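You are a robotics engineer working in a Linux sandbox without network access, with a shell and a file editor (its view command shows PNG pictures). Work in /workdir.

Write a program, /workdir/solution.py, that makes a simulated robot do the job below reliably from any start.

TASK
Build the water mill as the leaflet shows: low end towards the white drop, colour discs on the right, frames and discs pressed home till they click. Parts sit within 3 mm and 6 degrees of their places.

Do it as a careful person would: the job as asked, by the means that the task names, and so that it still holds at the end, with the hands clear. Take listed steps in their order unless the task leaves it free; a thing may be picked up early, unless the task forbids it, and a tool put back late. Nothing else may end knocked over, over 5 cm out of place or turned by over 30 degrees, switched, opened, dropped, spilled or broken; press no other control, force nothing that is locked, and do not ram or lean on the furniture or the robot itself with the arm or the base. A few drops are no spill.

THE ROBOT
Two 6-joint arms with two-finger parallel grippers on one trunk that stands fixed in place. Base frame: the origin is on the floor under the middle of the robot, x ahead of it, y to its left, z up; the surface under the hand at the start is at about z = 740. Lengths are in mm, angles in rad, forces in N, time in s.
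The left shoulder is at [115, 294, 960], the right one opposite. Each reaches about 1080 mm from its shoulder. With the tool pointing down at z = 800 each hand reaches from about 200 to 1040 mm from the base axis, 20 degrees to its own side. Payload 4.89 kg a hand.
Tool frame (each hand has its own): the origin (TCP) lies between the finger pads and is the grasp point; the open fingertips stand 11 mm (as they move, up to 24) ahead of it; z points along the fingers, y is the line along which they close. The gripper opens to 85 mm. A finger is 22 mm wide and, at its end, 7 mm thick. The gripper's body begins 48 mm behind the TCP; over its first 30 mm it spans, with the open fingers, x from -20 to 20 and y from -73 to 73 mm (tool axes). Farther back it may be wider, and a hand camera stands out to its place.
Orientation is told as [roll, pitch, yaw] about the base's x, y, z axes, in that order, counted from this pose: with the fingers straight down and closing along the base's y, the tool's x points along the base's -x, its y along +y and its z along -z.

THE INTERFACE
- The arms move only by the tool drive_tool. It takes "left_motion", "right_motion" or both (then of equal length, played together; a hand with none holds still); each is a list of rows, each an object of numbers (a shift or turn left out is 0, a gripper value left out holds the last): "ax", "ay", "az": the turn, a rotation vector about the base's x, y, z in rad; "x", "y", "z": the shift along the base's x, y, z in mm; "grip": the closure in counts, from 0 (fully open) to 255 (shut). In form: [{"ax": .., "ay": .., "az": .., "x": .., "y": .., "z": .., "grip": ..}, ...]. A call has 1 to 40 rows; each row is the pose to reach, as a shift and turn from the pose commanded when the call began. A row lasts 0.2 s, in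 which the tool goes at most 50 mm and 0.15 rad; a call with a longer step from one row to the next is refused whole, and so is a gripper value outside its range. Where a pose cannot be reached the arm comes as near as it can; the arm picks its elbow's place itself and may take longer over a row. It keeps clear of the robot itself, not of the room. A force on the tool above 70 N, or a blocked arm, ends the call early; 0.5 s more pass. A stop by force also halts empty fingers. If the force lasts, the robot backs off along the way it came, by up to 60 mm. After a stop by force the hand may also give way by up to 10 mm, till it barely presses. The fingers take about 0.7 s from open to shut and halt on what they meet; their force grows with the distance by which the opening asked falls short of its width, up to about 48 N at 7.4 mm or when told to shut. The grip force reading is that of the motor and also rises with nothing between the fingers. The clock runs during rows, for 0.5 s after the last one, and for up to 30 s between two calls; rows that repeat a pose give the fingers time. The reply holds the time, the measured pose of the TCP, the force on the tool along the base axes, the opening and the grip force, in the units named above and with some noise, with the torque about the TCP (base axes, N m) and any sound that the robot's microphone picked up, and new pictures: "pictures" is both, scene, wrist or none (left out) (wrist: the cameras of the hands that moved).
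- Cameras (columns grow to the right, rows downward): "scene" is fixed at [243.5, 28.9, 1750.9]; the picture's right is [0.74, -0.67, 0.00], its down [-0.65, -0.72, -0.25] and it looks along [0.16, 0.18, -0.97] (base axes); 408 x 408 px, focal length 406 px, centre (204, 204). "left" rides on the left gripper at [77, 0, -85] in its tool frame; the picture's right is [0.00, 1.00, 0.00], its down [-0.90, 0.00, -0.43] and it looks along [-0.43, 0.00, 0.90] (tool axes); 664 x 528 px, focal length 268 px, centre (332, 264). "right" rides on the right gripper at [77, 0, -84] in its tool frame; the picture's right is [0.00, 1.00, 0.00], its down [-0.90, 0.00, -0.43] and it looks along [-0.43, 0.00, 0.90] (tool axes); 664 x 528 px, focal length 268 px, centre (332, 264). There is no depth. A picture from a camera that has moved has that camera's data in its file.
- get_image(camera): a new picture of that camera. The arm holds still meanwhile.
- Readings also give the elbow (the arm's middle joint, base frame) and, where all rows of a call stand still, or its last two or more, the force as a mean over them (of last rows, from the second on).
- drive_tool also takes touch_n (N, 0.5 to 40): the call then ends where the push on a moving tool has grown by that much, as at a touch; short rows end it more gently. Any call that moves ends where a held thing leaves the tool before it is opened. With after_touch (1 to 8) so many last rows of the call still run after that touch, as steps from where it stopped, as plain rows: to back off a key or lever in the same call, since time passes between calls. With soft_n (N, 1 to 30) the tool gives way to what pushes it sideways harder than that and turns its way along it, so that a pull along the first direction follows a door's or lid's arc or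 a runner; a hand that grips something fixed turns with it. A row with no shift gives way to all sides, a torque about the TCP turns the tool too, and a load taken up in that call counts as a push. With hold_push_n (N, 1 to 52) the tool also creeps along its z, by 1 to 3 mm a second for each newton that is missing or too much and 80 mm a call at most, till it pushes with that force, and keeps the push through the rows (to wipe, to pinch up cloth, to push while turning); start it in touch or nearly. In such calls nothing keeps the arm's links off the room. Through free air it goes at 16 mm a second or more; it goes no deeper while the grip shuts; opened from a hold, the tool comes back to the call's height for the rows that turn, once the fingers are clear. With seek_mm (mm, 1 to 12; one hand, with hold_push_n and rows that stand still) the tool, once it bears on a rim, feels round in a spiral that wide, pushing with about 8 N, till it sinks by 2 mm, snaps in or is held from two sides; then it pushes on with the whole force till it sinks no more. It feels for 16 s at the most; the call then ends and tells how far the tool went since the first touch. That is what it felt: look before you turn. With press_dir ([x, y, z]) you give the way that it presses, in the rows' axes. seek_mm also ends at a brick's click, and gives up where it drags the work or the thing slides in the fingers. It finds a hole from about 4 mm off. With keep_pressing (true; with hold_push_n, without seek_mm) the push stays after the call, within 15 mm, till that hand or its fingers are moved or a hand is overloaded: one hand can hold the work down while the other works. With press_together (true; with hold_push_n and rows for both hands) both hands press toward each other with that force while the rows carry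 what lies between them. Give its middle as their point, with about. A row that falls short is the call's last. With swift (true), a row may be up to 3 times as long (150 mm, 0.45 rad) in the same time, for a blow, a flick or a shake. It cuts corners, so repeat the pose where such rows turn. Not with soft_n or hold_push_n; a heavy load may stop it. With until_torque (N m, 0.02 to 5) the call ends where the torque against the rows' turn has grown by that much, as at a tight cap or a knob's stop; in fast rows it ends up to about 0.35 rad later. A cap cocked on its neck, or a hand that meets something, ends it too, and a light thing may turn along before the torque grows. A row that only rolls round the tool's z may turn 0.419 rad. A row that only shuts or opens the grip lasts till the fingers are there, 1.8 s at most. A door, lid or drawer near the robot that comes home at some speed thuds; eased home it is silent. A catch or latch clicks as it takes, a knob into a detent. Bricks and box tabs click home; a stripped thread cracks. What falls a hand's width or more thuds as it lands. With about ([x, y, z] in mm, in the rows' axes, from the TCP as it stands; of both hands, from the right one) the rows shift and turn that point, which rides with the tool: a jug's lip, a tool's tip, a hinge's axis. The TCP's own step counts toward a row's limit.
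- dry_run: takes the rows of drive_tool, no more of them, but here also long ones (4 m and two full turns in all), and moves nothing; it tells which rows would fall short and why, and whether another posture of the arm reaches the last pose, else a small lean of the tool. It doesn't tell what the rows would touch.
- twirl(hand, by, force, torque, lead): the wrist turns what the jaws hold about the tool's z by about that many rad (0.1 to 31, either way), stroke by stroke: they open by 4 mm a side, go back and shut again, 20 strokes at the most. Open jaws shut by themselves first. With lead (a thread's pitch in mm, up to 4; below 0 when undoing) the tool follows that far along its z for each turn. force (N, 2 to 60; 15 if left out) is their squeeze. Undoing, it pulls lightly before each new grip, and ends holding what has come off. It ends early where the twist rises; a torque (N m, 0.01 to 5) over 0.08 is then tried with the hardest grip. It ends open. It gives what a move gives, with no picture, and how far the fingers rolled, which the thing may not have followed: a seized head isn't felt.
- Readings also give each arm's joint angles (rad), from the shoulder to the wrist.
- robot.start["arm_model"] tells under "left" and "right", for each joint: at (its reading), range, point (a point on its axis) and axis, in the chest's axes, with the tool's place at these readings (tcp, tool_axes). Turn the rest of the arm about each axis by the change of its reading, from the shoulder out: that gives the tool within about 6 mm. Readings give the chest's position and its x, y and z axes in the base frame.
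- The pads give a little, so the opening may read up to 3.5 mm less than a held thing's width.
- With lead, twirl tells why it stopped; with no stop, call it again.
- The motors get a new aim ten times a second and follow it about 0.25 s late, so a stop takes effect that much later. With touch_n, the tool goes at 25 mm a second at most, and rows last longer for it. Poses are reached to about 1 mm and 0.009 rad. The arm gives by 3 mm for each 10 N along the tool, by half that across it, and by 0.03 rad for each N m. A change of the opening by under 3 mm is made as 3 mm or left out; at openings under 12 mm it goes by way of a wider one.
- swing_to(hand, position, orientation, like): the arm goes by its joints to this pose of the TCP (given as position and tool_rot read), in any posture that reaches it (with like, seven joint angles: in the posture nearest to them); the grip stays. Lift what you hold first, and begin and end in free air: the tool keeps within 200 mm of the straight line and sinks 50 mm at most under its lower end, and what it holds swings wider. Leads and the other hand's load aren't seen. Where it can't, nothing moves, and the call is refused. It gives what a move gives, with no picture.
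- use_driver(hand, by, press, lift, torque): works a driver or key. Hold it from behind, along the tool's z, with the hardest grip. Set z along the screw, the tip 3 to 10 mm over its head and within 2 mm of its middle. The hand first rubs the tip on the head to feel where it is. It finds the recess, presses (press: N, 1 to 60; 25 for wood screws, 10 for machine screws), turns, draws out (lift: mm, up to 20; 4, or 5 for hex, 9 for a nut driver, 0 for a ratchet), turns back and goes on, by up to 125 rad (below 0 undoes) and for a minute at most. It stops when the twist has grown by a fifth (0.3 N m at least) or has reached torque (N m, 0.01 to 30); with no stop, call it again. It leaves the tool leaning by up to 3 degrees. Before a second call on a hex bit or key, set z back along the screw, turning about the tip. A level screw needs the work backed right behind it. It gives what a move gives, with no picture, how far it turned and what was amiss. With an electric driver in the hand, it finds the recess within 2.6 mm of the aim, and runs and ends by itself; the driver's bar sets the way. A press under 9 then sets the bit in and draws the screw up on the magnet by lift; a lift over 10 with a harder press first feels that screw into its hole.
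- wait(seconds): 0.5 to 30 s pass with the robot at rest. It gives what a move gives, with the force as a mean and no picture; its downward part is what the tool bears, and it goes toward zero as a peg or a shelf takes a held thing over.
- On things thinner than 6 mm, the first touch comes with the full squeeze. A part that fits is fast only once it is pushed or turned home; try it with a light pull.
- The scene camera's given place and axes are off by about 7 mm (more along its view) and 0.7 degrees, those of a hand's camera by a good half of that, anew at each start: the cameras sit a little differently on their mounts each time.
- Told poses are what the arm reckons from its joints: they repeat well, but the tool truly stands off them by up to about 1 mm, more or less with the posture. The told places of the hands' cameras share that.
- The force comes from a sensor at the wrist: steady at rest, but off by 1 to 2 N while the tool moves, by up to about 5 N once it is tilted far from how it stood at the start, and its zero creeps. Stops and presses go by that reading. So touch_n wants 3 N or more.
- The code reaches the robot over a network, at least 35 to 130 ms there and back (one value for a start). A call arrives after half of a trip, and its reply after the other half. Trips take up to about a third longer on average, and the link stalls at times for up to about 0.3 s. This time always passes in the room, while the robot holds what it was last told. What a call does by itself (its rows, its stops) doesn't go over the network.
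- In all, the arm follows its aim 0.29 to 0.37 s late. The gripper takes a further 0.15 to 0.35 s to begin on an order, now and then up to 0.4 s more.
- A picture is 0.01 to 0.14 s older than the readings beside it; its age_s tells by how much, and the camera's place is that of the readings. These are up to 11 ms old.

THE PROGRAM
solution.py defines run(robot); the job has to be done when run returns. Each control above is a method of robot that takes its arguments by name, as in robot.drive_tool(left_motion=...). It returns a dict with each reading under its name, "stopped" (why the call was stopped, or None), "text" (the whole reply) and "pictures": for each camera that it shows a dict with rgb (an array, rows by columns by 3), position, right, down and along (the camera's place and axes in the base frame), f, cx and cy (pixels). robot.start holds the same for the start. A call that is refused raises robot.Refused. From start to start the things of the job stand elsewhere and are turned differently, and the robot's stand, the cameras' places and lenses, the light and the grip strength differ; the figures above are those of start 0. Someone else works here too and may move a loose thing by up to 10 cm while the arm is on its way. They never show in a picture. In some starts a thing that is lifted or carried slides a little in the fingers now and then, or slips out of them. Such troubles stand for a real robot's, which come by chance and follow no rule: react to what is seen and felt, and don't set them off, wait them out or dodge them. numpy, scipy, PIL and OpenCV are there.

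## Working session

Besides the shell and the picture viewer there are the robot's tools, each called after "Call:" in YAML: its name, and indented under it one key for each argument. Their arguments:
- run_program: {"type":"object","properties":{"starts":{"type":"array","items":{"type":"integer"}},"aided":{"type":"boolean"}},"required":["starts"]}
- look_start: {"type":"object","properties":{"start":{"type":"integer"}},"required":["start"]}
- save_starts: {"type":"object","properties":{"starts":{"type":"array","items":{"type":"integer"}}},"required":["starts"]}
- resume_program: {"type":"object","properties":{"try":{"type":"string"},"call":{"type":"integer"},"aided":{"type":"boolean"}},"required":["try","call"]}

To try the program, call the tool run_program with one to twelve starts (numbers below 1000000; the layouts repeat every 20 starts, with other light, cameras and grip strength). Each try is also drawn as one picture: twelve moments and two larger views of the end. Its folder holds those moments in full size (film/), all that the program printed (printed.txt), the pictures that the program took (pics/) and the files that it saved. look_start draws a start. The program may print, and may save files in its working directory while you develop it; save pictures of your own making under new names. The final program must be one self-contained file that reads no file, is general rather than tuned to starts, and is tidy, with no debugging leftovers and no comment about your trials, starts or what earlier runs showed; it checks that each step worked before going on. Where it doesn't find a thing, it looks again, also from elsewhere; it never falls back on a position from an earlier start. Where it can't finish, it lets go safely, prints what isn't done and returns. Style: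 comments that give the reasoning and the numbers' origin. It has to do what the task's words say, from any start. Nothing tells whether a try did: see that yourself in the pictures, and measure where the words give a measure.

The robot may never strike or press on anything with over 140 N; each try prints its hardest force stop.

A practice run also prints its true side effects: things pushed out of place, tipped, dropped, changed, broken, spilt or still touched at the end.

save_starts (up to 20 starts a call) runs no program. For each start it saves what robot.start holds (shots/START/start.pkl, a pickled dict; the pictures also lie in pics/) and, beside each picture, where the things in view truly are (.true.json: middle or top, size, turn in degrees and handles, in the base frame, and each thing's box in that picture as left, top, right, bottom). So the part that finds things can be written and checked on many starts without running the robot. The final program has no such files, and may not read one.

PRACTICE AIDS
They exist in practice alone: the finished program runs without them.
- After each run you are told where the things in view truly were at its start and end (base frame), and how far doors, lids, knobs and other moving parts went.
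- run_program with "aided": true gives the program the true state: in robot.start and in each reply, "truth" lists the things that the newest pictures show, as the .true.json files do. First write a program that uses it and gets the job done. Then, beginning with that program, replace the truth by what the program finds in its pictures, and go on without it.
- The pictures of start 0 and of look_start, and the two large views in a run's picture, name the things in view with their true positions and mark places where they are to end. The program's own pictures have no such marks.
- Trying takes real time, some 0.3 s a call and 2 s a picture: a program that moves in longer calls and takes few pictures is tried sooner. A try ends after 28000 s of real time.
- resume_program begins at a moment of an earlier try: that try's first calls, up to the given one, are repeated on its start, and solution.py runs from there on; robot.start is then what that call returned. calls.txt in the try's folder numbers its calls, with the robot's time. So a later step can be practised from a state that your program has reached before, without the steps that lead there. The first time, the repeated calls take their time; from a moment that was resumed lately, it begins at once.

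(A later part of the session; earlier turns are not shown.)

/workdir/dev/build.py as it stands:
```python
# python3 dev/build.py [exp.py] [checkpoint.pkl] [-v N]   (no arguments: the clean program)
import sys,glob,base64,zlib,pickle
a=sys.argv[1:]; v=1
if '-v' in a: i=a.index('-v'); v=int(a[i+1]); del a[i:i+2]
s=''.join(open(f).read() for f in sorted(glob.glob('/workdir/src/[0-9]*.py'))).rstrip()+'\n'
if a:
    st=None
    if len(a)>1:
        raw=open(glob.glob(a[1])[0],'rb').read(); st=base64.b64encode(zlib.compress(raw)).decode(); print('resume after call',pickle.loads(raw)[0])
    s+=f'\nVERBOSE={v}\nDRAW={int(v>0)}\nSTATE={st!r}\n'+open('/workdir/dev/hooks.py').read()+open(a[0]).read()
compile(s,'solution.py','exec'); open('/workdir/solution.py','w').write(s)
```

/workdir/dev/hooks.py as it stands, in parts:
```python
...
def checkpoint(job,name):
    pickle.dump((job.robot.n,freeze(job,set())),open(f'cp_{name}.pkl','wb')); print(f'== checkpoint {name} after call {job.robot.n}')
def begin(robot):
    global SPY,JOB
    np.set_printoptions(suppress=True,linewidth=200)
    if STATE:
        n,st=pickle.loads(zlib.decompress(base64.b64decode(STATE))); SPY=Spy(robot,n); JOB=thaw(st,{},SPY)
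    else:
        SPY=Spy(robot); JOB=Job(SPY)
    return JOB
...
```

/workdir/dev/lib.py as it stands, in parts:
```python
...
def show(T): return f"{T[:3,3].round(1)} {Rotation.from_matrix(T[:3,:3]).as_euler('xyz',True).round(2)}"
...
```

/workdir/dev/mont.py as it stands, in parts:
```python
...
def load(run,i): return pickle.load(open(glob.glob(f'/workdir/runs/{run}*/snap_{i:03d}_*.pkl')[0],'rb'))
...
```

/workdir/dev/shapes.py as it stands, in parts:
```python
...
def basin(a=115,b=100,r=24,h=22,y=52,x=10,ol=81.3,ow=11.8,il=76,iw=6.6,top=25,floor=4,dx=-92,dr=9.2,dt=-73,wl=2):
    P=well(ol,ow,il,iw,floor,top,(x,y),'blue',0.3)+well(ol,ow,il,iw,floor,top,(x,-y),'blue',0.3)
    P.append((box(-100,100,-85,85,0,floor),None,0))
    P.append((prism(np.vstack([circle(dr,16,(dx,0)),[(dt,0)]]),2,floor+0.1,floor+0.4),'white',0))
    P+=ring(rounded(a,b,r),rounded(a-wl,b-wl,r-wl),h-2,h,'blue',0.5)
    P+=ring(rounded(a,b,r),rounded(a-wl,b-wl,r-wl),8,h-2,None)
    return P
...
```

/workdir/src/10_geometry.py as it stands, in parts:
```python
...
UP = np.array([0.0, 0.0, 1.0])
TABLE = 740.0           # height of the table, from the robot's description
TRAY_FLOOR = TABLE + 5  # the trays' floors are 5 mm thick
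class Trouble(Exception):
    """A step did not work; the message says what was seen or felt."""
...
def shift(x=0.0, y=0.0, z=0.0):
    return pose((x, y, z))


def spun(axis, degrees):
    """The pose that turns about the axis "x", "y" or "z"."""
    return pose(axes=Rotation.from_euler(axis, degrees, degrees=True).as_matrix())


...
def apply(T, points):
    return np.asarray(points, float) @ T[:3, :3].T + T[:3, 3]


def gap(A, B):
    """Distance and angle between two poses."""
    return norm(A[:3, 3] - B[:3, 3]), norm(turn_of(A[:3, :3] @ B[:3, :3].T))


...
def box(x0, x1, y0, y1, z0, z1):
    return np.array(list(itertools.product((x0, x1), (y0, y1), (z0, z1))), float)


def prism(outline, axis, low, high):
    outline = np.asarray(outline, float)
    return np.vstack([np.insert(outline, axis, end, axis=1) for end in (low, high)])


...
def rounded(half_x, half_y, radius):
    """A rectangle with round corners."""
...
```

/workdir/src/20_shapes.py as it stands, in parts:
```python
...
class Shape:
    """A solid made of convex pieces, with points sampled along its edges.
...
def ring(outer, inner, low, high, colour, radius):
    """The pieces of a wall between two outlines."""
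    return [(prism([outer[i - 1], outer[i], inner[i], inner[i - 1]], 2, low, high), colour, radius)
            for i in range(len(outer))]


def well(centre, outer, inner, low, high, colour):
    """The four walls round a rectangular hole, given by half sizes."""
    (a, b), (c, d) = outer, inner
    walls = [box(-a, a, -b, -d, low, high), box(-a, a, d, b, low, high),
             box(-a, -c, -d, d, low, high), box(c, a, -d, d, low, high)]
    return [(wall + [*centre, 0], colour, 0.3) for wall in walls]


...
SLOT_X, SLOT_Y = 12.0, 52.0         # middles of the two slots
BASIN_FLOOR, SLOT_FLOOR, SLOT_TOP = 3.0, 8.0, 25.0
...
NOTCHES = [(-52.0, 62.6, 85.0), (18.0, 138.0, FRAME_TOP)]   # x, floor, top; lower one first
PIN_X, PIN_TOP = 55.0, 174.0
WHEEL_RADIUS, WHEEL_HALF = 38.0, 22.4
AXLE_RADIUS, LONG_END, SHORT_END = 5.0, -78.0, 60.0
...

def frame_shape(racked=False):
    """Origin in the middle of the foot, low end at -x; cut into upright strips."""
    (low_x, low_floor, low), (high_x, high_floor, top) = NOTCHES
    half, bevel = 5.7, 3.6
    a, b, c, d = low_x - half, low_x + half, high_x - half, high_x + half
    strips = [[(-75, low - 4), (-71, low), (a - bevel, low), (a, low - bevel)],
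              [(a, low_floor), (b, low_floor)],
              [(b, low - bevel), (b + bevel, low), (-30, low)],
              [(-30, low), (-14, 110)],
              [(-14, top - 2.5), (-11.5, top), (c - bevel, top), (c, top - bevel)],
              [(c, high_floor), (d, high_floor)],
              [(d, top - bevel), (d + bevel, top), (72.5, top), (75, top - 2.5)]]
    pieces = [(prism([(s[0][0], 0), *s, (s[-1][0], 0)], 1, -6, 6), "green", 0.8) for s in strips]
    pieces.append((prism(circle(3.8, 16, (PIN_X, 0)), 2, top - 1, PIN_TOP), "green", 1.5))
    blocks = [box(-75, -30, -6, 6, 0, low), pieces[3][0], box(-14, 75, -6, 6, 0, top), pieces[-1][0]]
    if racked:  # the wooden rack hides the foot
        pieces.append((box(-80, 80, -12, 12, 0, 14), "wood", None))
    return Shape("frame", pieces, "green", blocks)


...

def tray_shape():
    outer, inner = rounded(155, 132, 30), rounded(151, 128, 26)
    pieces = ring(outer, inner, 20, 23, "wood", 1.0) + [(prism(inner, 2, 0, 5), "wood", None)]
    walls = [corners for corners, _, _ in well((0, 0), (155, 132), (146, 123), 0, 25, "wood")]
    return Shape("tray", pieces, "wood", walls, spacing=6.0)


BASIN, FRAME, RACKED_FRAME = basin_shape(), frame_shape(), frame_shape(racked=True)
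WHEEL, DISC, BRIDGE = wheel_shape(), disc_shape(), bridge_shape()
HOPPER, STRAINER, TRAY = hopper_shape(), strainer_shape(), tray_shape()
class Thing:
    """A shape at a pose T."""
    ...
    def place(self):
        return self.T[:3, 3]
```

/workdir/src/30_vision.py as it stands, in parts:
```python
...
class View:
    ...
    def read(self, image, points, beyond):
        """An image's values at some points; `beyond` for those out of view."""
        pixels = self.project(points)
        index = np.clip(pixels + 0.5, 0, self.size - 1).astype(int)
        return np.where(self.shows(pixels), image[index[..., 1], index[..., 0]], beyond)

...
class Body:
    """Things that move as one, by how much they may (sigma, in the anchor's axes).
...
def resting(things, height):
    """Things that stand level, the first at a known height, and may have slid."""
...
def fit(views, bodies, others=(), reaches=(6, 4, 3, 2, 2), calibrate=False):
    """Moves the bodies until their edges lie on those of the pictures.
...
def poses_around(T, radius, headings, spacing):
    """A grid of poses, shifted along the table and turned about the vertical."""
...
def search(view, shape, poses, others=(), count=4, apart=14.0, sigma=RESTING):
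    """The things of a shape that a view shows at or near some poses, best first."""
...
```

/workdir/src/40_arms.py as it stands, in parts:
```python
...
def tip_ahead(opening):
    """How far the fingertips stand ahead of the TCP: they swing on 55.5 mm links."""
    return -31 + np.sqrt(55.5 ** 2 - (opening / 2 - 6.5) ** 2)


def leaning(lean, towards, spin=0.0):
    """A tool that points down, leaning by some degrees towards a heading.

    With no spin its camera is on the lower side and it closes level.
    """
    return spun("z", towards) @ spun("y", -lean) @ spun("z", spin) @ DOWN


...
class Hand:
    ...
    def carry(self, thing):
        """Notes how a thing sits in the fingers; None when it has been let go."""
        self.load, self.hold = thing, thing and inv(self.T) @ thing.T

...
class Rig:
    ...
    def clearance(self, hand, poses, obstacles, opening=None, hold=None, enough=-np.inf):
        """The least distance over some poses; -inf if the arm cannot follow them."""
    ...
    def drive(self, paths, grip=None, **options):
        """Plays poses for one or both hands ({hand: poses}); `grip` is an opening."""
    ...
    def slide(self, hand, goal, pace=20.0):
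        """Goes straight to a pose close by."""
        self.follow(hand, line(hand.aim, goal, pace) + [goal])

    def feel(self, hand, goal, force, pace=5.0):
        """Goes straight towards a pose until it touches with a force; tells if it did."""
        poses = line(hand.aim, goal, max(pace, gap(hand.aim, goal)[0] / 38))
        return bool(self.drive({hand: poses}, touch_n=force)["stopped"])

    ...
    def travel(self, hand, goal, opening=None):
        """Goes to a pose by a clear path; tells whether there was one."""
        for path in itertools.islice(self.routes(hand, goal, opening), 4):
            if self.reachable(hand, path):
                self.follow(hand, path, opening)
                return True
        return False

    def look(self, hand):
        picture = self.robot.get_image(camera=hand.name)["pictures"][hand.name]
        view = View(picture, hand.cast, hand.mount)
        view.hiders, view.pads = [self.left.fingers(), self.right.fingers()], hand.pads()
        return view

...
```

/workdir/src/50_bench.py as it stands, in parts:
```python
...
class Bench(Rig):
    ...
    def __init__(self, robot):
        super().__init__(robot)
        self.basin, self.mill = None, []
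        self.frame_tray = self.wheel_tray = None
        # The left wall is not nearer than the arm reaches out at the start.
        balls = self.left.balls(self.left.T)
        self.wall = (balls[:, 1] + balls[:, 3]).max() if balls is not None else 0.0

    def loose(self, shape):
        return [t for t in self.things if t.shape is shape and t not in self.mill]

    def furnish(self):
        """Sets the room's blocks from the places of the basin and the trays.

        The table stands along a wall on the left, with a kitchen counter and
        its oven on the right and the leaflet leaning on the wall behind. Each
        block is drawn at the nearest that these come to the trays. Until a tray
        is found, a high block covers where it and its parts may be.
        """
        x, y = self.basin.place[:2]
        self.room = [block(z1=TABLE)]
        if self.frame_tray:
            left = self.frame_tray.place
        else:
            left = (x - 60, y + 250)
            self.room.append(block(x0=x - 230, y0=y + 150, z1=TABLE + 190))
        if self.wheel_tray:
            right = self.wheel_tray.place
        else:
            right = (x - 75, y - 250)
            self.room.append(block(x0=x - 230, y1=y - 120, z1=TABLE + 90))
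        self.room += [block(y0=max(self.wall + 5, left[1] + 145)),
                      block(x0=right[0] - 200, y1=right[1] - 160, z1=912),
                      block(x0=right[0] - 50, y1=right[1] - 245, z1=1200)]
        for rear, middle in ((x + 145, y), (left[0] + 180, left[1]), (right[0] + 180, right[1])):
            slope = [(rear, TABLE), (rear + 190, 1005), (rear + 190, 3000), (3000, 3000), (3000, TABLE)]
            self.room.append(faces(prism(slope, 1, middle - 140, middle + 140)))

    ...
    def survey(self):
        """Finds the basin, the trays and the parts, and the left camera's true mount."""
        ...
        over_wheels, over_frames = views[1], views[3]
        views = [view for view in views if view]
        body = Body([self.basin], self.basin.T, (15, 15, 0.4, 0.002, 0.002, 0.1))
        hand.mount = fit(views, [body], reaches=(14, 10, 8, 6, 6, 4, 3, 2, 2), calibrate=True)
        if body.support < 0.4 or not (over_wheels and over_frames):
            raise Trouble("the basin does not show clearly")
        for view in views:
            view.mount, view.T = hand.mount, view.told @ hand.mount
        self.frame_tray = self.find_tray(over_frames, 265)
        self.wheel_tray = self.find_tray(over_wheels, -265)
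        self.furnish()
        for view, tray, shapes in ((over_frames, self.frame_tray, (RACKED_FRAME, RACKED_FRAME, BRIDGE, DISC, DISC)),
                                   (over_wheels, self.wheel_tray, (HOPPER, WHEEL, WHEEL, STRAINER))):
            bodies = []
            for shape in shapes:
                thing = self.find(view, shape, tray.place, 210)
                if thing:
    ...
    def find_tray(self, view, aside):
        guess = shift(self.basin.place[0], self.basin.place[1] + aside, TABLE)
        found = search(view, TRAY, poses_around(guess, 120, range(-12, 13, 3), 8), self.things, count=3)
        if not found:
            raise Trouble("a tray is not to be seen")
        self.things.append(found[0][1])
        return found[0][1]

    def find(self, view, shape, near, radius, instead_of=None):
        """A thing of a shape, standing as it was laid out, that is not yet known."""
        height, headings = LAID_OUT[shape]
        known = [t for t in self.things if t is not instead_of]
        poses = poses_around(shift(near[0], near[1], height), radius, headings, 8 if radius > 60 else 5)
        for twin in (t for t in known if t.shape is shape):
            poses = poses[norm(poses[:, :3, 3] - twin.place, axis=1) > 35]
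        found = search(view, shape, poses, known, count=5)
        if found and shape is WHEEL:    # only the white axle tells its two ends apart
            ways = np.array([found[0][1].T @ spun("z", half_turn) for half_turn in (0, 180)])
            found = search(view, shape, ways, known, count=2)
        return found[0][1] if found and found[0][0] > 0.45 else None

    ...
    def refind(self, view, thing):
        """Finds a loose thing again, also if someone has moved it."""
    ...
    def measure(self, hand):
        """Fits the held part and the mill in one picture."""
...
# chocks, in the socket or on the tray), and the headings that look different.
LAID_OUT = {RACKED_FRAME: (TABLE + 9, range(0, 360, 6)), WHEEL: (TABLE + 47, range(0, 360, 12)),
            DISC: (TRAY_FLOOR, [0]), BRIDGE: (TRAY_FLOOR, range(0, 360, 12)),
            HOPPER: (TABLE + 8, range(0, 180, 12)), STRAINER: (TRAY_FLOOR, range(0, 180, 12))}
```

```bash
cd /workdir; python3 - <<'E'
s=open('src/20_shapes.py').read()
a=s.index('def tray_shape'); b=s.index('BASIN, FRAME,')
s=s[:a]+'''def tray_shape():
    outer, inner = rounded(150, 128, 12), rounded(145, 123, 7)
    pieces = ring(outer, inner, 0, 18, "wood", 1.5) + [(prism(inner, 2, 0, 5), "wood", None)]
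    walls = [corners for corners, _, _ in well((0, 0), (150, 128), (144, 122), 0, 18, "wood")]
    return Shape("tray", pieces, "wood", walls, spacing=6.0)


'''+s[b:]
s=s.replace('def frame_shape(racked=False):\n    """Origin in the middle of the foot, low end at -x; cut into upright strips."""','def frame_shape(racked=False, offsets=(0,)):\n    """Origin in the middle of the foot, low end at -x; cut into upright strips.\n\n    With two offsets along y it is the pair that stands in the rack.\n    """')
s=s.replace('box(-80, 80, -12, 12, 0, 14), "wood", None))','box(-80, 80, -12, 12, 0, 16), "wood", None))\n    pieces = [(corners + [0, y, 0], *rest) for y in offsets for corners, *rest in pieces]')
s=s.replace('WHEEL, DISC, BRIDGE =','FRAME_PAIR = frame_shape(racked=True, offsets=RACK_Y)\nWHEEL, DISC, BRIDGE =')
s=s.replace('PIN_X, PIN_TOP =','RACK_Y = (-28.5, 28.5)\nPIN_X, PIN_TOP =')
open('src/20_shapes.py','w').write(s)
s=open('src/50_bench.py').read()
a=s.index('        self.frame_tray = self.find_tray(over_frames'); b=s.index('    def find(self')
s=s[:a]+'''        self.take_stock(over_frames, 1)
        self.take_stock(over_wheels, -1)

    def take_stock(self, view, side):
        """Finds afresh the left (1) or right (-1) tray and the parts left of its set."""
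        shapes = LAID_ON[side]
        self.things = [t for t in self.things if t is not self.trays.get(side)
                       and not (t.shape in shapes and self.is_loose(t))]
        guess = shift(*self.basin.place[:2], TABLE) @ shift(y=265 * side)
        found = search(view, TRAY, poses_around(guess, 120, range(-12, 13, 3), 8), self.things, count=3)
        if not found:
            raise Trouble("a tray is not to be seen")
        tray = self.trays[side] = found[0][1]
        self.things.append(tray)
        self.furnish()
        missing = list(shapes)
        for thing in self.things:
            names = [shape.name for shape in missing]
            if thing.shape.name in names:
                del missing[names.index(thing.shape.name)]
        new = []
        if missing.count(RACKED_FRAME) == 2:    # one hides the other, so they are sought as one
            pair = self.find(view, FRAME_PAIR, tray.place, 210)
            if pair:
                new = [Thing(RACKED_FRAME, pair.T @ shift(y=y)) for y in RACK_Y]
                self.things += new
                missing = missing[2:]
        for shape in missing:
            thing = self.find(view, shape, tray.place, 280)
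            if thing:
                new.append(thing)
                self.things.append(thing)
        if new:     # now that it is known what hides what, all fit better
            fit([view], [resting([t], LAID_OUT[t.shape][0]) for t in new], self.things, (6, 4, 3, 2))

'''+s[b:]
s=s.replace("self.frame_tray = self.wheel_tray = None","self.trays = {}")
s=s.replace("if self.frame_tray:\n            left = self.frame_tray.place","if 1 in self.trays:\n            left = self.trays[1].place").replace("if self.wheel_tray:\n            right = self.wheel_tray.place","if -1 in self.trays:\n            right = self.trays[-1].place")
s=s.replace('''    def loose(self, shape):
        return [t for t in self.things if t.shape is shape and t not in self.mill]
''','''    def is_loose(self, thing):
        return thing not in (*self.mill, self.left.load, self.right.load)

    def loose(self, shape):
        return [t for t in self.things if t.shape is shape and self.is_loose(t)]
''')
s=s.replace('''LAID_OUT = {RACKED_FRAME: (TABLE + 9, range(0, 360, 6)), WHEEL''','''LAID_OUT = {RACKED_FRAME: (TABLE + 9, range(0, 360, 6)), FRAME_PAIR: (TABLE + 9, range(0, 360, 6)),
            WHEEL''')
s=s.replace('''STRAINER: (TRAY_FLOOR, range(0, 180, 12))}
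''','''STRAINER: (TRAY_FLOOR, range(0, 180, 12))}
LAID_ON = {1: (RACKED_FRAME, RACKED_FRAME, BRIDGE, DISC, DISC), -1: (HOPPER, WHEEL, WHEEL, STRAINER)}
''')
open('src/50_bench.py','w').write(s)
E
cat > src/60_job.py <<'E'
# ------------------------------------------------------------------- the job

class Grip:
    """The tool's pose T in a thing's axes, the opening to come with, and the width held."""

    def __init__(self, tip, axes, opening, width):
        self.T = shift(*tip) @ axes @ shift(z=-tip_ahead(width))
        self.opening, self.width = opening, width


def frame_grips():
    """By the horn in front of the upper notch, one finger in the notch.

    That is above the frame's centre of mass and leaves its foot in the camera's
    view. The tool leans to keep the wrist off the wall behind the rack. Only a
    finger's last 7 mm are thin enough for the notch, and only close to the horn.
    """
    return [Grip(apply(shift(-1.7, -6, 158) @ leaning(lean, 90), (-3, 0, 7)), leaning(lean, 90), 29.5, 26.4)
            for lean in (25, 30, 35, 42)]


def wheel_grips():
    """By the side plates, the fingertips 4 mm short of the hub."""
    return [Grip(apply(axes, (0, 0, -12)), axes, 62, 2 * WHEEL_HALF)
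            for lean in (0, 15, -15, 30, -30, 42, -42) for spin in (0, 180)
            for axes in [leaning(lean, 0, spin)]]


def level_grips(x, floor, towards, opening, width, leans=(0, 12, -12, 24, -24)):
    """Grips across an upright block, the fingers' lowest corners just above `floor`."""
    return [Grip((x, 0, floor + 11 * abs(np.sin(np.radians(lean)))), leaning(lean, towards, spin), opening, width)
            for lean in leans for spin in (0, 180)]


class Job(Bench):

    def in_mill(self, x, y, z):
        return self.basin.T @ shift(x, y, z)

    def fits(self, hand, T, opening, ignore=()):
        """Whether a hand is clear at a pose and on its way down to it."""
        obstacles = self.obstacles(hand, ignore)
        return self.clearance(hand, [T, shift(z=45) @ T], obstacles, opening) > 0.5

    def take(self, hand, thing, grips, rise=45):
        """Grasps a thing with the first grip that is clear, looking again just before."""
        for _ in range(5):
            for grip in grips:
                at = thing.T @ grip.T
                if self.fits(hand, at, grip.opening, [thing]) and self.travel(hand, shift(z=rise) @ at, grip.opening):
                    break
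            else:
                raise Trouble(f"the {thing.shape.name} is out of reach")
            if not self.refind(self.look(hand), thing):
                raise Trouble(f"the {thing.shape.name} is not to be seen")
            at, planned = thing.T @ grip.T, at
            if gap(at, planned)[0] > 8 or gap(at, planned)[1] > 0.1:
                continue
            self.slide(hand, shift(z=rise - 10) @ at)
            if not self.feel(hand, at, 8):
                self.grip(hand, 0)
                if abs(hand.opening - grip.width) < 3:
                    hand.width = hand.opening
                    hand.carry(thing)
                    self.slide(hand, shift(z=25) @ hand.aim, 8)
                    return grip
                self.grip(hand, grip.opening)
            self.slide(hand, shift(z=rise) @ at)
        raise Trouble(f"the {thing.shape.name} could not be grasped")

    def offset(self, hand, goal):
        """Where the load is, in the axes of its goal (a pose in the mill)."""
        return apply(inv(self.basin.T @ goal), hand.load.place)

    def lower(self, hand, goal, entry, seated=2.5):
        """Lowers the load to its goal in the mill; `entry` is how high above it they may meet."""
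        def tool(x, y, z):
            return self.in_mill(x, y, z) @ goal @ inv(hand.hold)

        if not self.travel(hand, tool(0, 0, entry + 20)):
            raise Trouble(f"there is no way to the {hand.load.shape.name}'s place")
        self.measure(hand)
        for x, y in ((0, 0), (0, 0), (0, 1), (0, -1), (1, 0), (-1, 0)):
            self.slide(hand, tool(x, y, entry + 5))
            self.measure(hand)
            self.slide(hand, tool(x, y, entry + 2))
            self.feel(hand, tool(x, y, -3), 5, 1.2)
            height = (hand.load.place - (self.basin.T @ goal)[:3, 3])[2]
            print("   height", height, self.offset(hand, goal))
            if height < seated:
                return
        raise Trouble(f"the {hand.load.shape.name} does not go into its place")

    def release(self, hand, opening, way=UP * 45):
        thing = hand.load
        hand.carry(None)
        self.grip(hand, opening)
        self.slide(hand, shift(*way) @ hand.aim, 12)
        return thing

    def check(self, hand, thing, goal):
        view = self.look(hand)
        thing.T = self.basin.T @ goal
        part = Body([thing], thing.T, (4, 4, 4, 0.05, 0.05, 0.05))
        fit([view], [part, resting(self.mill, TABLE)], self.things)
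        print("   check", show(inv(self.basin.T @ goal) @ thing.T))
        thing.T = self.basin.T @ goal
        self.mill.append(thing)

    def press_down(self, hand):
        for force in (22, 36, 50):
            reply = self.drive({hand: [hand.aim] * 8}, hold_push_n=force, press_dir=[0, 0, -1])
            if "heard" in reply:
                return True
        return False

    def set_frame(self, y):
        hand = self.left
        frame = min(self.loose(RACKED_FRAME), key=lambda t: t.place[1])
        goal = shift(SLOT_X, y, SLOT_FLOOR)
        self.take(hand, frame, [g for g in frame_grips() if self.fits(hand, self.basin.T @ goal @ g.T, g.opening)])
        frame.shape = FRAME
        self.lower(hand, goal, SLOT_TOP - SLOT_FLOOR, 4)
        self.press_down(hand)
        self.release(hand, 29.5)
        self.check(hand, frame, goal)

    def set_wheel(self, notch):
        hand = self.left
        x, floor, top = notch
        wheel = min(self.loose(WHEEL), key=lambda t: t.place[0])
        goal = shift(SLOT_X + x, 0, SLOT_FLOOR + floor + AXLE_RADIUS)

        def goals(grip):
            return [goal @ spun("y", lean) for lean in sorted(range(-45, 46, 15), key=lambda a: -abs((spun("y", a) @ grip.T)[2, 2]))
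                    if self.fits(hand, self.basin.T @ goal @ spun("y", lean) @ grip.T, 54)]

        grip = self.take(hand, wheel, [g for g in wheel_grips() if goals(g)])
        goal = goals(grip)[0]
        self.lower(hand, goal, top - floor + 3)
        self.release(hand, 54)
        self.check(hand, wheel, goal)


E
cat > dev/x3.py <<'E'
def run(robot):
    j=begin(robot); h=j.left
    j.survey()
    for t in j.things: print(t.shape.name,show(t.T))
    checkpoint(j,'surveyed')
    j.set_frame(SLOT_Y); checkpoint(j,'f1')
    j.set_frame(-SLOT_Y); checkpoint(j,'f2')
    j.set_wheel(NOTCHES[0]); checkpoint(j,'w1')
    j.set_wheel(NOTCHES[1]); checkpoint(j,'w2')
E
python3 dev/build.py dev/x3.py
```

```text
(no output)
```

Call:
run_program:
  starts: [0]

```text
start 0: the program crashed; ended at 51 s after 31 calls; force stops 0; side effects: none; picture: runs/009_start0/film.png
truly, at the start (base frame, mm): mill basin middle [511.0, 165.0, 753.0], turned -91.0 degrees; paddle wheel middle [603.0, -105.0, 787.0], turned 93.0 degrees; paddle wheel middle [503.0, -104.0, 787.0], turned 93.0 degrees; yellow bridge middle [536.0, 365.0, 773.0], turned 4.0 degrees; orange hopper middle [408.0, -29.0, 784.0], turned -91.0 degrees; hopper strainer middle [408.0, -159.0, 763.0], turned -88.0 degrees; side frame middle [529.0, 521.0, 836.0], turned -86.0 degrees; colour disc middle [389.0, 476.0, 753.0], turned -61.0 degrees; side frame middle [532.0, 464.0, 836.0], turned -86.0 degrees; colour disc middle [396.0, 376.0, 753.0], turned -36.0 degrees; frame tray middle [488.0, 426.0, 752.0], turned -86.0 degrees; wheel tray middle [512.0, -96.0, 753.0], turned -91.0 degrees; water mill leaflet middle [824.0, 190.0, 873.0], turned -92.0 degrees
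truly, at the end (base frame, mm): mill basin middle [512.0, 164.0, 753.0], turned -91.0 degrees; paddle wheel middle [603.0, -105.0, 787.0], turned 93.0 degrees; paddle wheel middle [503.0, -104.0, 787.0], turned 93.0 degrees; yellow bridge middle [536.0, 365.0, 773.0], turned 4.0 degrees; orange hopper middle [408.0, -29.0, 784.0], turned -91.0 degrees; hopper strainer middle [408.0, -159.0, 763.0], turned -88.0 degrees; side frame middle [529.0, 521.0, 836.0], turned -86.0 degrees; colour disc middle [389.0, 476.0, 753.0], turned -61.0 degrees; side frame middle [525.0, 216.0, 835.0], turned -91.0 degrees; colour disc middle [396.0, 376.0, 753.0], turned -36.0 degrees; mini oven door middle [527.0, -561.0, 1053.0], turned to -0.0 degrees (shut 0.0, open 88.0); frame tray middle [488.0, 426.0, 752.0], turned -86.0 degrees; water mill leaflet middle [824.0, 190.0, 873.0], turned -92.0 degrees; wheel tray middle [512.0, -96.0, 753.0], turned -91.0 degrees
truly, parts that move: mini oven door turns from 0 (shut) to 88 (open) degrees: -0 at the start, -0 to -0 on the way, -0 at the end
.4] M[-0.2, 0.05, 0.06] o29.2  
#20 t32.0 l 2r g255  p[532.4, 455.4, 924.0] F[0.4, 1.1, 3.0] M[-0.21, 0.04, 0.05] o26.4  
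#21 t33.8 l 5r  p[532.5, 455.9, 948.9] F[1.3, 1.2, -0.8] M[-0.15, 0.16, 0.08] o26.4  
#23 t37.7 l 15r  p[523.2, 206.7, 959.7] F[0.5, 1.1, -0.1] M[-0.2, 0.06, 0.03] o26.4  
#24 look left
   fit frame sup 0.96 n 250 dx [ 0.15  0.17 -0.2 ] [-0.15  0.   -0.1 ] -> [524.4 216.8 784.6] [-0.09  0.13 -0.39]
   fit basin sup 0.97 n 195 dx [ 0.56 -0.19 -0.18] [ 0.02 -0.04 -0.11] -> [513.1 165.5 739.8] [ 0.02 -0.04 -0.83]
#25 t39.3 l 2r  p[524.2, 206.8, 944.6] F[1.2, 1.2, 0.3] M[-0.22, 0.14, 0.08] o26.4  
#26 look left
   fit frame sup 0.97 n 251 dx [-0.24 -0.11  0.24] [ 0.06  0.02 -0.  ] -> [526.6 218.2 769.5] [ 0.24 -0.19 -0.93]
   fit basin sup 0.97 n 193 dx [-0.18  0.16 -0.16] [-0.01 -0.08  0.03] -> [513.  165.7 739.8] [-0.01 -0.08 -0.81]
#27 t40.8 l 2r  p[524.2, 207.2, 942.2] F[1.0, 1.5, 0.4] M[-0.28, 0.12, 0.07] o26.4  
#28 t45.1 l 19r {'touch_n': 5} p[523.9, 206.6, 923.9] F[1.1, 0.7, 2.4] M[-0.16, 0.16, 0.08] o26.4 stopped in row 19 (left hand): the force on the tool changed by as much as was asked; the commanded pose now l 
   height 0.9579498321197661 [0.60412005 0.86817625 0.95736101]
#29 t47.5 l 8r {'hold_push_n': 22, 'press_dir': [0, 0, -1]} p[524.2, 206.8, 922.9] F[-2.8, 4.2, 19.4] M[0.01, 0.23, 0.1] o26.4  {'heard': 'snap'}
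#30 t49.5 l 2r g166  p[524.1, 206.8, 922.9] F[1.2, 1.2, 0.7] M[-0.21, 0.14, 0.07] o29.2  
#31 t51.2 l 5r  p[523.5, 207.5, 960.4] F[0.6, 1.4, 0.3] M[-0.2, 0.05, 0.03] o29.2  
Traceback (most recent call last):
  File "solution.py", line 1402, in run
    j.set_frame(SLOT_Y); checkpoint(j,'f1')
    ~~~~~~~~~~~^^^^^^^^
  File "solution.py", line 1299, in set_frame
    self.release(hand, 29.5)
    ~~~~~~~~~~~~^^^^^^^^^^^^
  File "solution.py", line 1272, in release
    self.slide(hand, shift(*way) @ hand.aim, 12)
    ~~~~~~~~~~^^^^^^^^^^^^^^^^^^^^^^^^^^^^^^^^^^
  File "solution.py", line 885, in slide
    self.follow(hand, line(hand.aim, goal, pace) + [goal])
    ~~~~~~~~~~~^^^^^^^^^^^^^^^^^^^^^^^^^^^^^^^^^^^^^^^^^^^
  File "solution.py", line 881, in follow
    raise Trouble(f"the {hand.name} hand fell short: {reply['stopped'] or 'out of reach'}")
<run_path>.Trouble: the left hand fell short: out of reach
```

```bash
cd /workdir && wc -l src/*.py dev/*.py && cat src/10_geometry.py src/20_shapes.py
```

```text
   110 src/10_geometry.py
   221 src/20_shapes.py
   307 src/30_vision.py
   333 src/40_arms.py
   203 src/50_bench.py
   144 src/60_job.py
    81 dev/base.py
    11 dev/build.py
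    24 dev/col.py
    16 dev/cstat.py
    12 dev/e1.py
    39 dev/e2.py
    34 dev/e3.py
    38 dev/e4.py
   125 dev/eng.py
    20 dev/fit1.py
    15 dev/fit2.py
    18 dev/fit3.py
    20 dev/fit4.py
    76 dev/hooks.py
    34 dev/lib.py
    11 dev/mont.py
    27 dev/ortho.py
    59 dev/shapefit.py
    43 dev/shapes.py
    10 dev/show.py
    16 dev/t1.py
    12 dev/t2.py
     9 dev/t3.py
    14 dev/t4.py
    11 dev/t5.py
    12 dev/t6.py
    12 dev/t7.py
    19 dev/x1.py
    14 dev/x2.py
     9 dev/x3.py
  2159 total
"""Builds the toy water mill in the order of its leaflet.

Every part is found by fitting a model of its edges to the pictures of a hand
camera. A held part and the place where it goes are fitted in the same picture,
so that the errors of the camera's mount and of the arm cancel. Lengths are in
mm, angles in rad unless a name or a call says degrees, and poses are 4 x 4
matrices in the base frame.
"""
import itertools

import cv2
import numpy as np
from numpy.linalg import inv, norm
from scipy.spatial import ConvexHull
from scipy.spatial.transform import Rotation

UP = np.array([0.0, 0.0, 1.0])
TABLE = 740.0           # height of the table, from the robot's description
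TRAY_FLOOR = TABLE + 5  # the trays' floors are 5 mm thick


class Trouble(Exception):
    """A step did not work; the message says what was seen or felt."""


# ------------------------------------------------------------------ geometry

def unit(v):
    v = np.asarray(v, float)
    return v / np.maximum(norm(v, axis=-1, keepdims=True), 1e-12)


def pose(place=(0, 0, 0), axes=None):
    T = np.eye(4)
    T[:3, 3] = place
    if axes is not None:
        T[:3, :3] = axes
    return T


def turn(vector):
    return Rotation.from_rotvec(vector).as_matrix()


def turn_of(axes):
    return Rotation.from_matrix(axes).as_rotvec()


def shift(x=0.0, y=0.0, z=0.0):
    return pose((x, y, z))


def spun(axis, degrees):
    """The pose that turns about the axis "x", "y" or "z"."""
    return pose(axes=Rotation.from_euler(axis, degrees, degrees=True).as_matrix())


def step(x):
    """The pose made of a shift x[:3] and a rotation vector x[3:]."""
    return pose(x[:3], turn(x[3:]))


def apply(T, points):
    return np.asarray(points, float) @ T[:3, :3].T + T[:3, 3]


def gap(A, B):
    """Distance and angle between two poses."""
    return norm(A[:3, 3] - B[:3, 3]), norm(turn_of(A[:3, :3] @ B[:3, :3].T))


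def heading(T):
    """Direction of a pose's x axis on the table, in degrees."""
    return np.degrees(np.arctan2(T[1, 0], T[0, 0]))


def levelled(T):
    """The upright pose with the same place and heading."""
    return shift(*T[:3, 3]) @ spun("z", heading(T))


def box(x0, x1, y0, y1, z0, z1):
    return np.array(list(itertools.product((x0, x1), (y0, y1), (z0, z1))), float)


def prism(outline, axis, low, high):
    outline = np.asarray(outline, float)
    return np.vstack([np.insert(outline, axis, end, axis=1) for end in (low, high)])


def circle(radius, sides, centre=(0, 0)):
    """A polygon whose sides stray equally to both sides of the circle."""
    t = np.arange(sides) * 2 * np.pi / sides
    return np.c_[np.cos(t), np.sin(t)] * radius * (1 + (np.pi / sides) ** 2 / 4) + centre


def rounded(half_x, half_y, radius):
    """A rectangle with round corners."""
    corners = [(1, 1), (-1, 1), (-1, -1), (1, -1)]
    return np.array([(sx * (half_x - radius) + radius * np.cos(t),
                      sy * (half_y - radius) + radius * np.sin(t))
                     for k, (sx, sy) in enumerate(corners)
                     for t in (k + np.linspace(0, 1, 5)) * np.pi / 2])


def faces(corners):
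    """Planes (outward normal, offset) of the convex hull of some points."""
    return np.unique(ConvexHull(corners).equations.round(5), axis=0)


# -------------------------------------------------------------------- shapes

class Shape:
    """A solid made of convex pieces, with points sampled along its edges.

    A piece is (corners, colour, radius of its edges); one without a radius
    hides what is behind it, but its edges are not looked for. `blocks` are a few convex
    hulls that cover the solid, for keeping the arms clear of it.
    """

    def __init__(self, name, pieces, colour=None, blocks=None, spacing=2.5):
        self.name, self.colour = name, colour
        self.planes = [faces(corners) for corners, _, _ in pieces]
        self.tints = np.array([tint for _, tint, _ in pieces] + ["nothing"])
        self.corners = np.vstack([corners for corners, _, _ in pieces])
        self.centres = np.array([corners.mean(0) for corners, _, _ in pieces])
        self.radii = np.array([norm(c - c.mean(0), axis=1).max() for c, _, _ in pieces])
        self.blocks = [faces(corners) for corners in blocks or [self.corners]]
        if colour:
            self._sample_edges(pieces, spacing)
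            self._sample_inside([c for c, tint, radius in pieces if tint == colour and radius is not None])

    def _sample_edges(self, pieces, spacing):
        rows, colours = [], []
        for k, (corners, colour, radius) in enumerate(pieces):
            if radius is None:
                continue
            hull = ConvexHull(corners)
            for i, j in itertools.product(range(len(hull.simplices)), range(3)):
                other = hull.neighbors[i, j]
                n1, n2 = hull.equations[i, :3], hull.equations[other, :3]
                if other < i or n1 @ n2 > 0.9999:
                    continue
                a, b = corners[np.delete(hull.simplices[i], j)]
                count = max(1, int(norm(b - a) / spacing))
                for t in (np.arange(count) + 0.5) / count:
                    rows.append(np.r_[a + t * (b - a), unit(b - a), n1, n2,
                                      radius * (n1 @ n2 < 0.85), k])
                    colours.append(colour)
        rows = np.array(rows)
        points, n1, n2, radius = rows[:, :3], rows[:, 6:9], rows[:, 9:12], rows[:, 12:13]
        cosine = (n1 * n2).sum(1, keepdims=True)
        # An edge where two pieces join is no edge of the solid.
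        real = np.ones(len(rows), bool)
        for a, b in ((n1, n2), (n2, n1)):
            probe = points + 0.15 * a - 0.1 * unit(b - cosine * a)
            for k, planes in enumerate(self.planes):
                inside = (probe @ planes[:, :3].T + planes[:, 3] < 0).all(1)
                real &= ~inside | (rows[:, 13] == k)
        # A rounded edge is kept as the axis of its rounding.
        self.points = (points - radius * (n1 + n2) / (1 + cosine))[real]
        self.tangents, self.n1, self.n2 = rows[real, 3:6], n1[real], n2[real]
        self.rounding, self.colours = radius[real], np.array(colours)[real]

    def _sample_inside(self, pieces):
        """Points in the solid's main colour, most of them close to its edges."""
        rng = np.random.default_rng(0)
        near_edges = (self.points - 0.7 * unit(self.n1 + self.n2))[self.colours == self.colour]
        corners = np.vstack(pieces)
        between = corners[rng.integers(len(corners), size=(2000, 2))]
        share = rng.random((2000, 1))
        between = between[:, 0] * share + between[:, 1] * (1 - share)
        solid = np.any([(between @ p[:, :3].T + p[:, 3] < 0).all(1) for p in self.planes], axis=0)
        self.inside = np.vstack([rng.permutation(near_edges)[:70], between[solid][:30]])

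    def depth(self, eye, rays, shrink=0.0):
        """For each ray the t at which eye + t * ray first meets the solid, and its colour there."""
        first, piece = np.full(len(rays), np.inf), np.full(len(rays), -1)
        towards = self.centres - eye
        miss = (towards ** 2).sum(1) - (unit(rays) @ towards.T) ** 2
        near = miss < self.radii ** 2
        for k in np.flatnonzero(near.any(0)):
            planes, i = self.planes[k], np.flatnonzero(near[:, k])
            slope = rays[i] @ planes[:, :3].T
            with np.errstate(divide="ignore", invalid="ignore"):
                t = -(planes[:, :3] @ eye + planes[:, 3] + shrink) / slope
            enter = np.where(slope < 0, t, 0).max(1)
            leave = np.where(slope >= 0, t, np.inf).min(1)
            hit = (enter < leave) & (enter < first[i])
            first[i[hit]], piece[i[hit]] = enter[hit], k
        return first, self.tints[piece]


def ring(outer, inner, low, high, colour, radius):
    """The pieces of a wall between two outlines."""
    return [(prism([outer[i - 1], outer[i], inner[i], inner[i - 1]], 2, low, high), colour, radius)
            for i in range(len(outer))]


def well(centre, outer, inner, low, high, colour):
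    """The four walls round a rectangular hole, given by half sizes."""
    (a, b), (c, d) = outer, inner
    walls = [box(-a, a, -b, -d, low, high), box(-a, a, d, b, low, high),
             box(-a, -c, -d, d, low, high), box(c, a, -d, d, low, high)]
    return [(wall + [*centre, 0], colour, 0.3) for wall in walls]


# The sizes below were measured on the parts, by fitting these models to close
# pictures from several sides. The mill's axes are the basin's: x runs from the
# white drop to the high end, so "right", seen from the drop, is -y.
SLOT_X, SLOT_Y = 12.0, 52.0         # middles of the two slots
BASIN_FLOOR, SLOT_FLOOR, SLOT_TOP = 3.0, 8.0, 25.0
DROP_X = -88.0                      # middle of the white drop
FRAME_TOP = 160.0
NOTCHES = [(-52.0, 62.6, 85.0), (18.0, 138.0, FRAME_TOP)]   # x, floor, top; lower one first
RACK_Y = (-28.5, 28.5)
PIN_X, PIN_TOP = 55.0, 174.0
WHEEL_RADIUS, WHEEL_HALF = 38.0, 22.4
AXLE_RADIUS, LONG_END, SHORT_END = 5.0, -78.0, 60.0
DISC_RADIUS, DISC_THICK = 24.0, 16.0
HOLE_X, COLLAR_X, COLLAR_TOP = 35.0, -25.0, 55.3            # in the bridge
HOPPER_TOP, HOPPER_NECK = 71.5, 19.7
TAB_TOP = 36.0


def basin_shape():
    pieces = [(prism(rounded(113, 98, 23), 2, 0, BASIN_FLOOR), "blue", None)]
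    for y in (-SLOT_Y, SLOT_Y):
        pieces += well((SLOT_X, y), (80.8, 11.6), (75.5, 6.4), BASIN_FLOOR, SLOT_TOP, "blue")
    drop = np.vstack([circle(9.2, 16, (-90, 0)), [(-70.3, 0)]])
    pieces.append((prism(drop, 2, BASIN_FLOOR + 0.1, BASIN_FLOOR + 0.4), "white", 0))
    outer, inner = rounded(115, 100, 25), rounded(113, 98, 23)
    pieces += ring(outer, inner, 19, 21, "blue", 0.5) + ring(outer, inner, BASIN_FLOOR, 19, "blue", None)
    return Shape("basin", pieces, "blue")


def frame_shape(racked=False, offsets=(0,)):
    """Origin in the middle of the foot, low end at -x; cut into upright strips.

    With two offsets along y it is the pair that stands in the rack.
    """
    (low_x, low_floor, low), (high_x, high_floor, top) = NOTCHES
    half, bevel = 5.7, 3.6
    a, b, c, d = low_x - half, low_x + half, high_x - half, high_x + half
    strips = [[(-75, low - 4), (-71, low), (a - bevel, low), (a, low - bevel)],
              [(a, low_floor), (b, low_floor)],
              [(b, low - bevel), (b + bevel, low), (-30, low)],
              [(-30, low), (-14, 110)],
              [(-14, top - 2.5), (-11.5, top), (c - bevel, top), (c, top - bevel)],
              [(c, high_floor), (d, high_floor)],
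              [(d, top - bevel), (d + bevel, top), (72.5, top), (75, top - 2.5)]]
    pieces = [(prism([(s[0][0], 0), *s, (s[-1][0], 0)], 1, -6, 6), "green", 0.8) for s in strips]
    pieces.append((prism(circle(3.8, 16, (PIN_X, 0)), 2, top - 1, PIN_TOP), "green", 1.5))
    blocks = [box(-75, -30, -6, 6, 0, low), pieces[3][0], box(-14, 75, -6, 6, 0, top), pieces[-1][0]]
    if racked:  # the wooden rack hides the foot
        pieces.append((box(-80, 80, -12, 12, 0, 16), "wood", None))
    pieces = [(corners + [0, y, 0], *rest) for y in offsets for corners, *rest in pieces]
    return Shape("frame", pieces, "green", blocks)


def wheel_shape():
    """Origin in the middle, the axle along y with its long end at -y."""
    plate, inner = circle(WHEEL_RADIUS, 48), WHEEL_HALF - 3.2
    hub, axle = prism(circle(8, 24), 1, -45, 45), prism(circle(AXLE_RADIUS, 24), 1, LONG_END, SHORT_END)
    pieces = [(prism(plate, 1, -WHEEL_HALF, -inner), "red", 0.5),
              (prism(plate, 1, inner, WHEEL_HALF), "red", 0.5),
              (prism(circle(WHEEL_RADIUS - 4, 16), 1, 0.5 - inner, inner - 0.5), "red", None),
              (hub, "red", 0.5), (axle, "white", 0.8)]
    blocks = [prism(circle(WHEEL_RADIUS, 12), 1, -WHEEL_HALF, WHEEL_HALF),
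              box(-8, 8, LONG_END, SHORT_END, -8, 8)]
    return Shape("wheel", pieces, "red", blocks, spacing=2.0)


def disc_shape():
    """Origin in the middle of the back, the coloured face towards +z."""
    pieces = [(prism(circle(DISC_RADIUS, 48), 2, 0, DISC_THICK), "white", 0.8),
              (prism(circle(22, 48), 2, DISC_THICK + 0.2, DISC_THICK + 0.3), "pie", 0)]
    return Shape("disc", pieces, "pie", [prism(circle(DISC_RADIUS, 12), 2, 0, DISC_THICK)])


def bridge_shape():
    """Origin between the soles of the rails, the deck towards -x."""
    pieces = [(box(-47, 7, -62, 62, 35.5, 41.5), "yellow", 0.3)]
    for y in (-SLOT_Y, SLOT_Y):
        pieces.append((box(-37, 47, y - 10, y + 10, 0, 18), "yellow", 0.4))
        pieces.append((prism([(-37, 18), (28, 18), (7, 35.5), (-37, 35.5)], 1, y - 5, y + 5), "yellow", None))
    pieces += well((COLLAR_X, 0), (17, 17), (10.7, 10.7), 41.5, COLLAR_TOP, "yellow")
    blocks = [box(-47, 47, -62, 62, 0, 41.5), box(COLLAR_X - 17, COLLAR_X + 17, -17, 17, 0, COLLAR_TOP)]
    return Shape("bridge", pieces, "yellow", blocks, spacing=2.0)


def hopper_shape():
    """Origin at the end of the spout, the long side along y."""
    rim = rounded(27.5, 50, 4)
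    funnel = np.vstack([np.insert(rim, 2, 54.3, axis=1), np.insert(rounded(13, 13, 1), 2, HOPPER_NECK, axis=1)])
    pieces = [(prism(rim, 2, 54.3, HOPPER_TOP), "orange", 0.5), (funnel, "orange", 0),
              (box(-10, 10, -10, 10, 0, HOPPER_NECK), "orange", None)]
    return Shape("hopper", pieces, "orange", spacing=2.0)


def strainer_shape():
    """Origin under the middle of the plate, the long side along y."""
    pieces = [(prism(rounded(24.5, 46.5, 4), 2, 0, 3), "white", 0.3),
              (box(-13, 13, -6, 6, 3, TAB_TOP), "white", 2.5)]
    return Shape("strainer", pieces, "white", [corners for corners, _, _ in pieces], spacing=2.0)


def tray_shape():
    outer, inner = rounded(150, 128, 12), rounded(145, 123, 7)
    pieces = ring(outer, inner, 0, 18, "wood", 1.5) + [(prism(inner, 2, 0, 5), "wood", None)]
    walls = [corners for corners, _, _ in well((0, 0), (150, 128), (144, 122), 0, 18, "wood")]
    return Shape("tray", pieces, "wood", walls, spacing=6.0)


BASIN, FRAME, RACKED_FRAME = basin_shape(), frame_shape(), frame_shape(racked=True)
FRAME_PAIR = frame_shape(racked=True, offsets=RACK_Y)
WHEEL, DISC, BRIDGE = wheel_shape(), disc_shape(), bridge_shape()
HOPPER, STRAINER, TRAY = hopper_shape(), strainer_shape(), tray_shape()


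class Thing:
    """A shape at a pose T."""

    def __init__(self, shape, T):
        self.shape, self.T = shape, T

    @property
    def place(self):
        return self.T[:3, 3]
```

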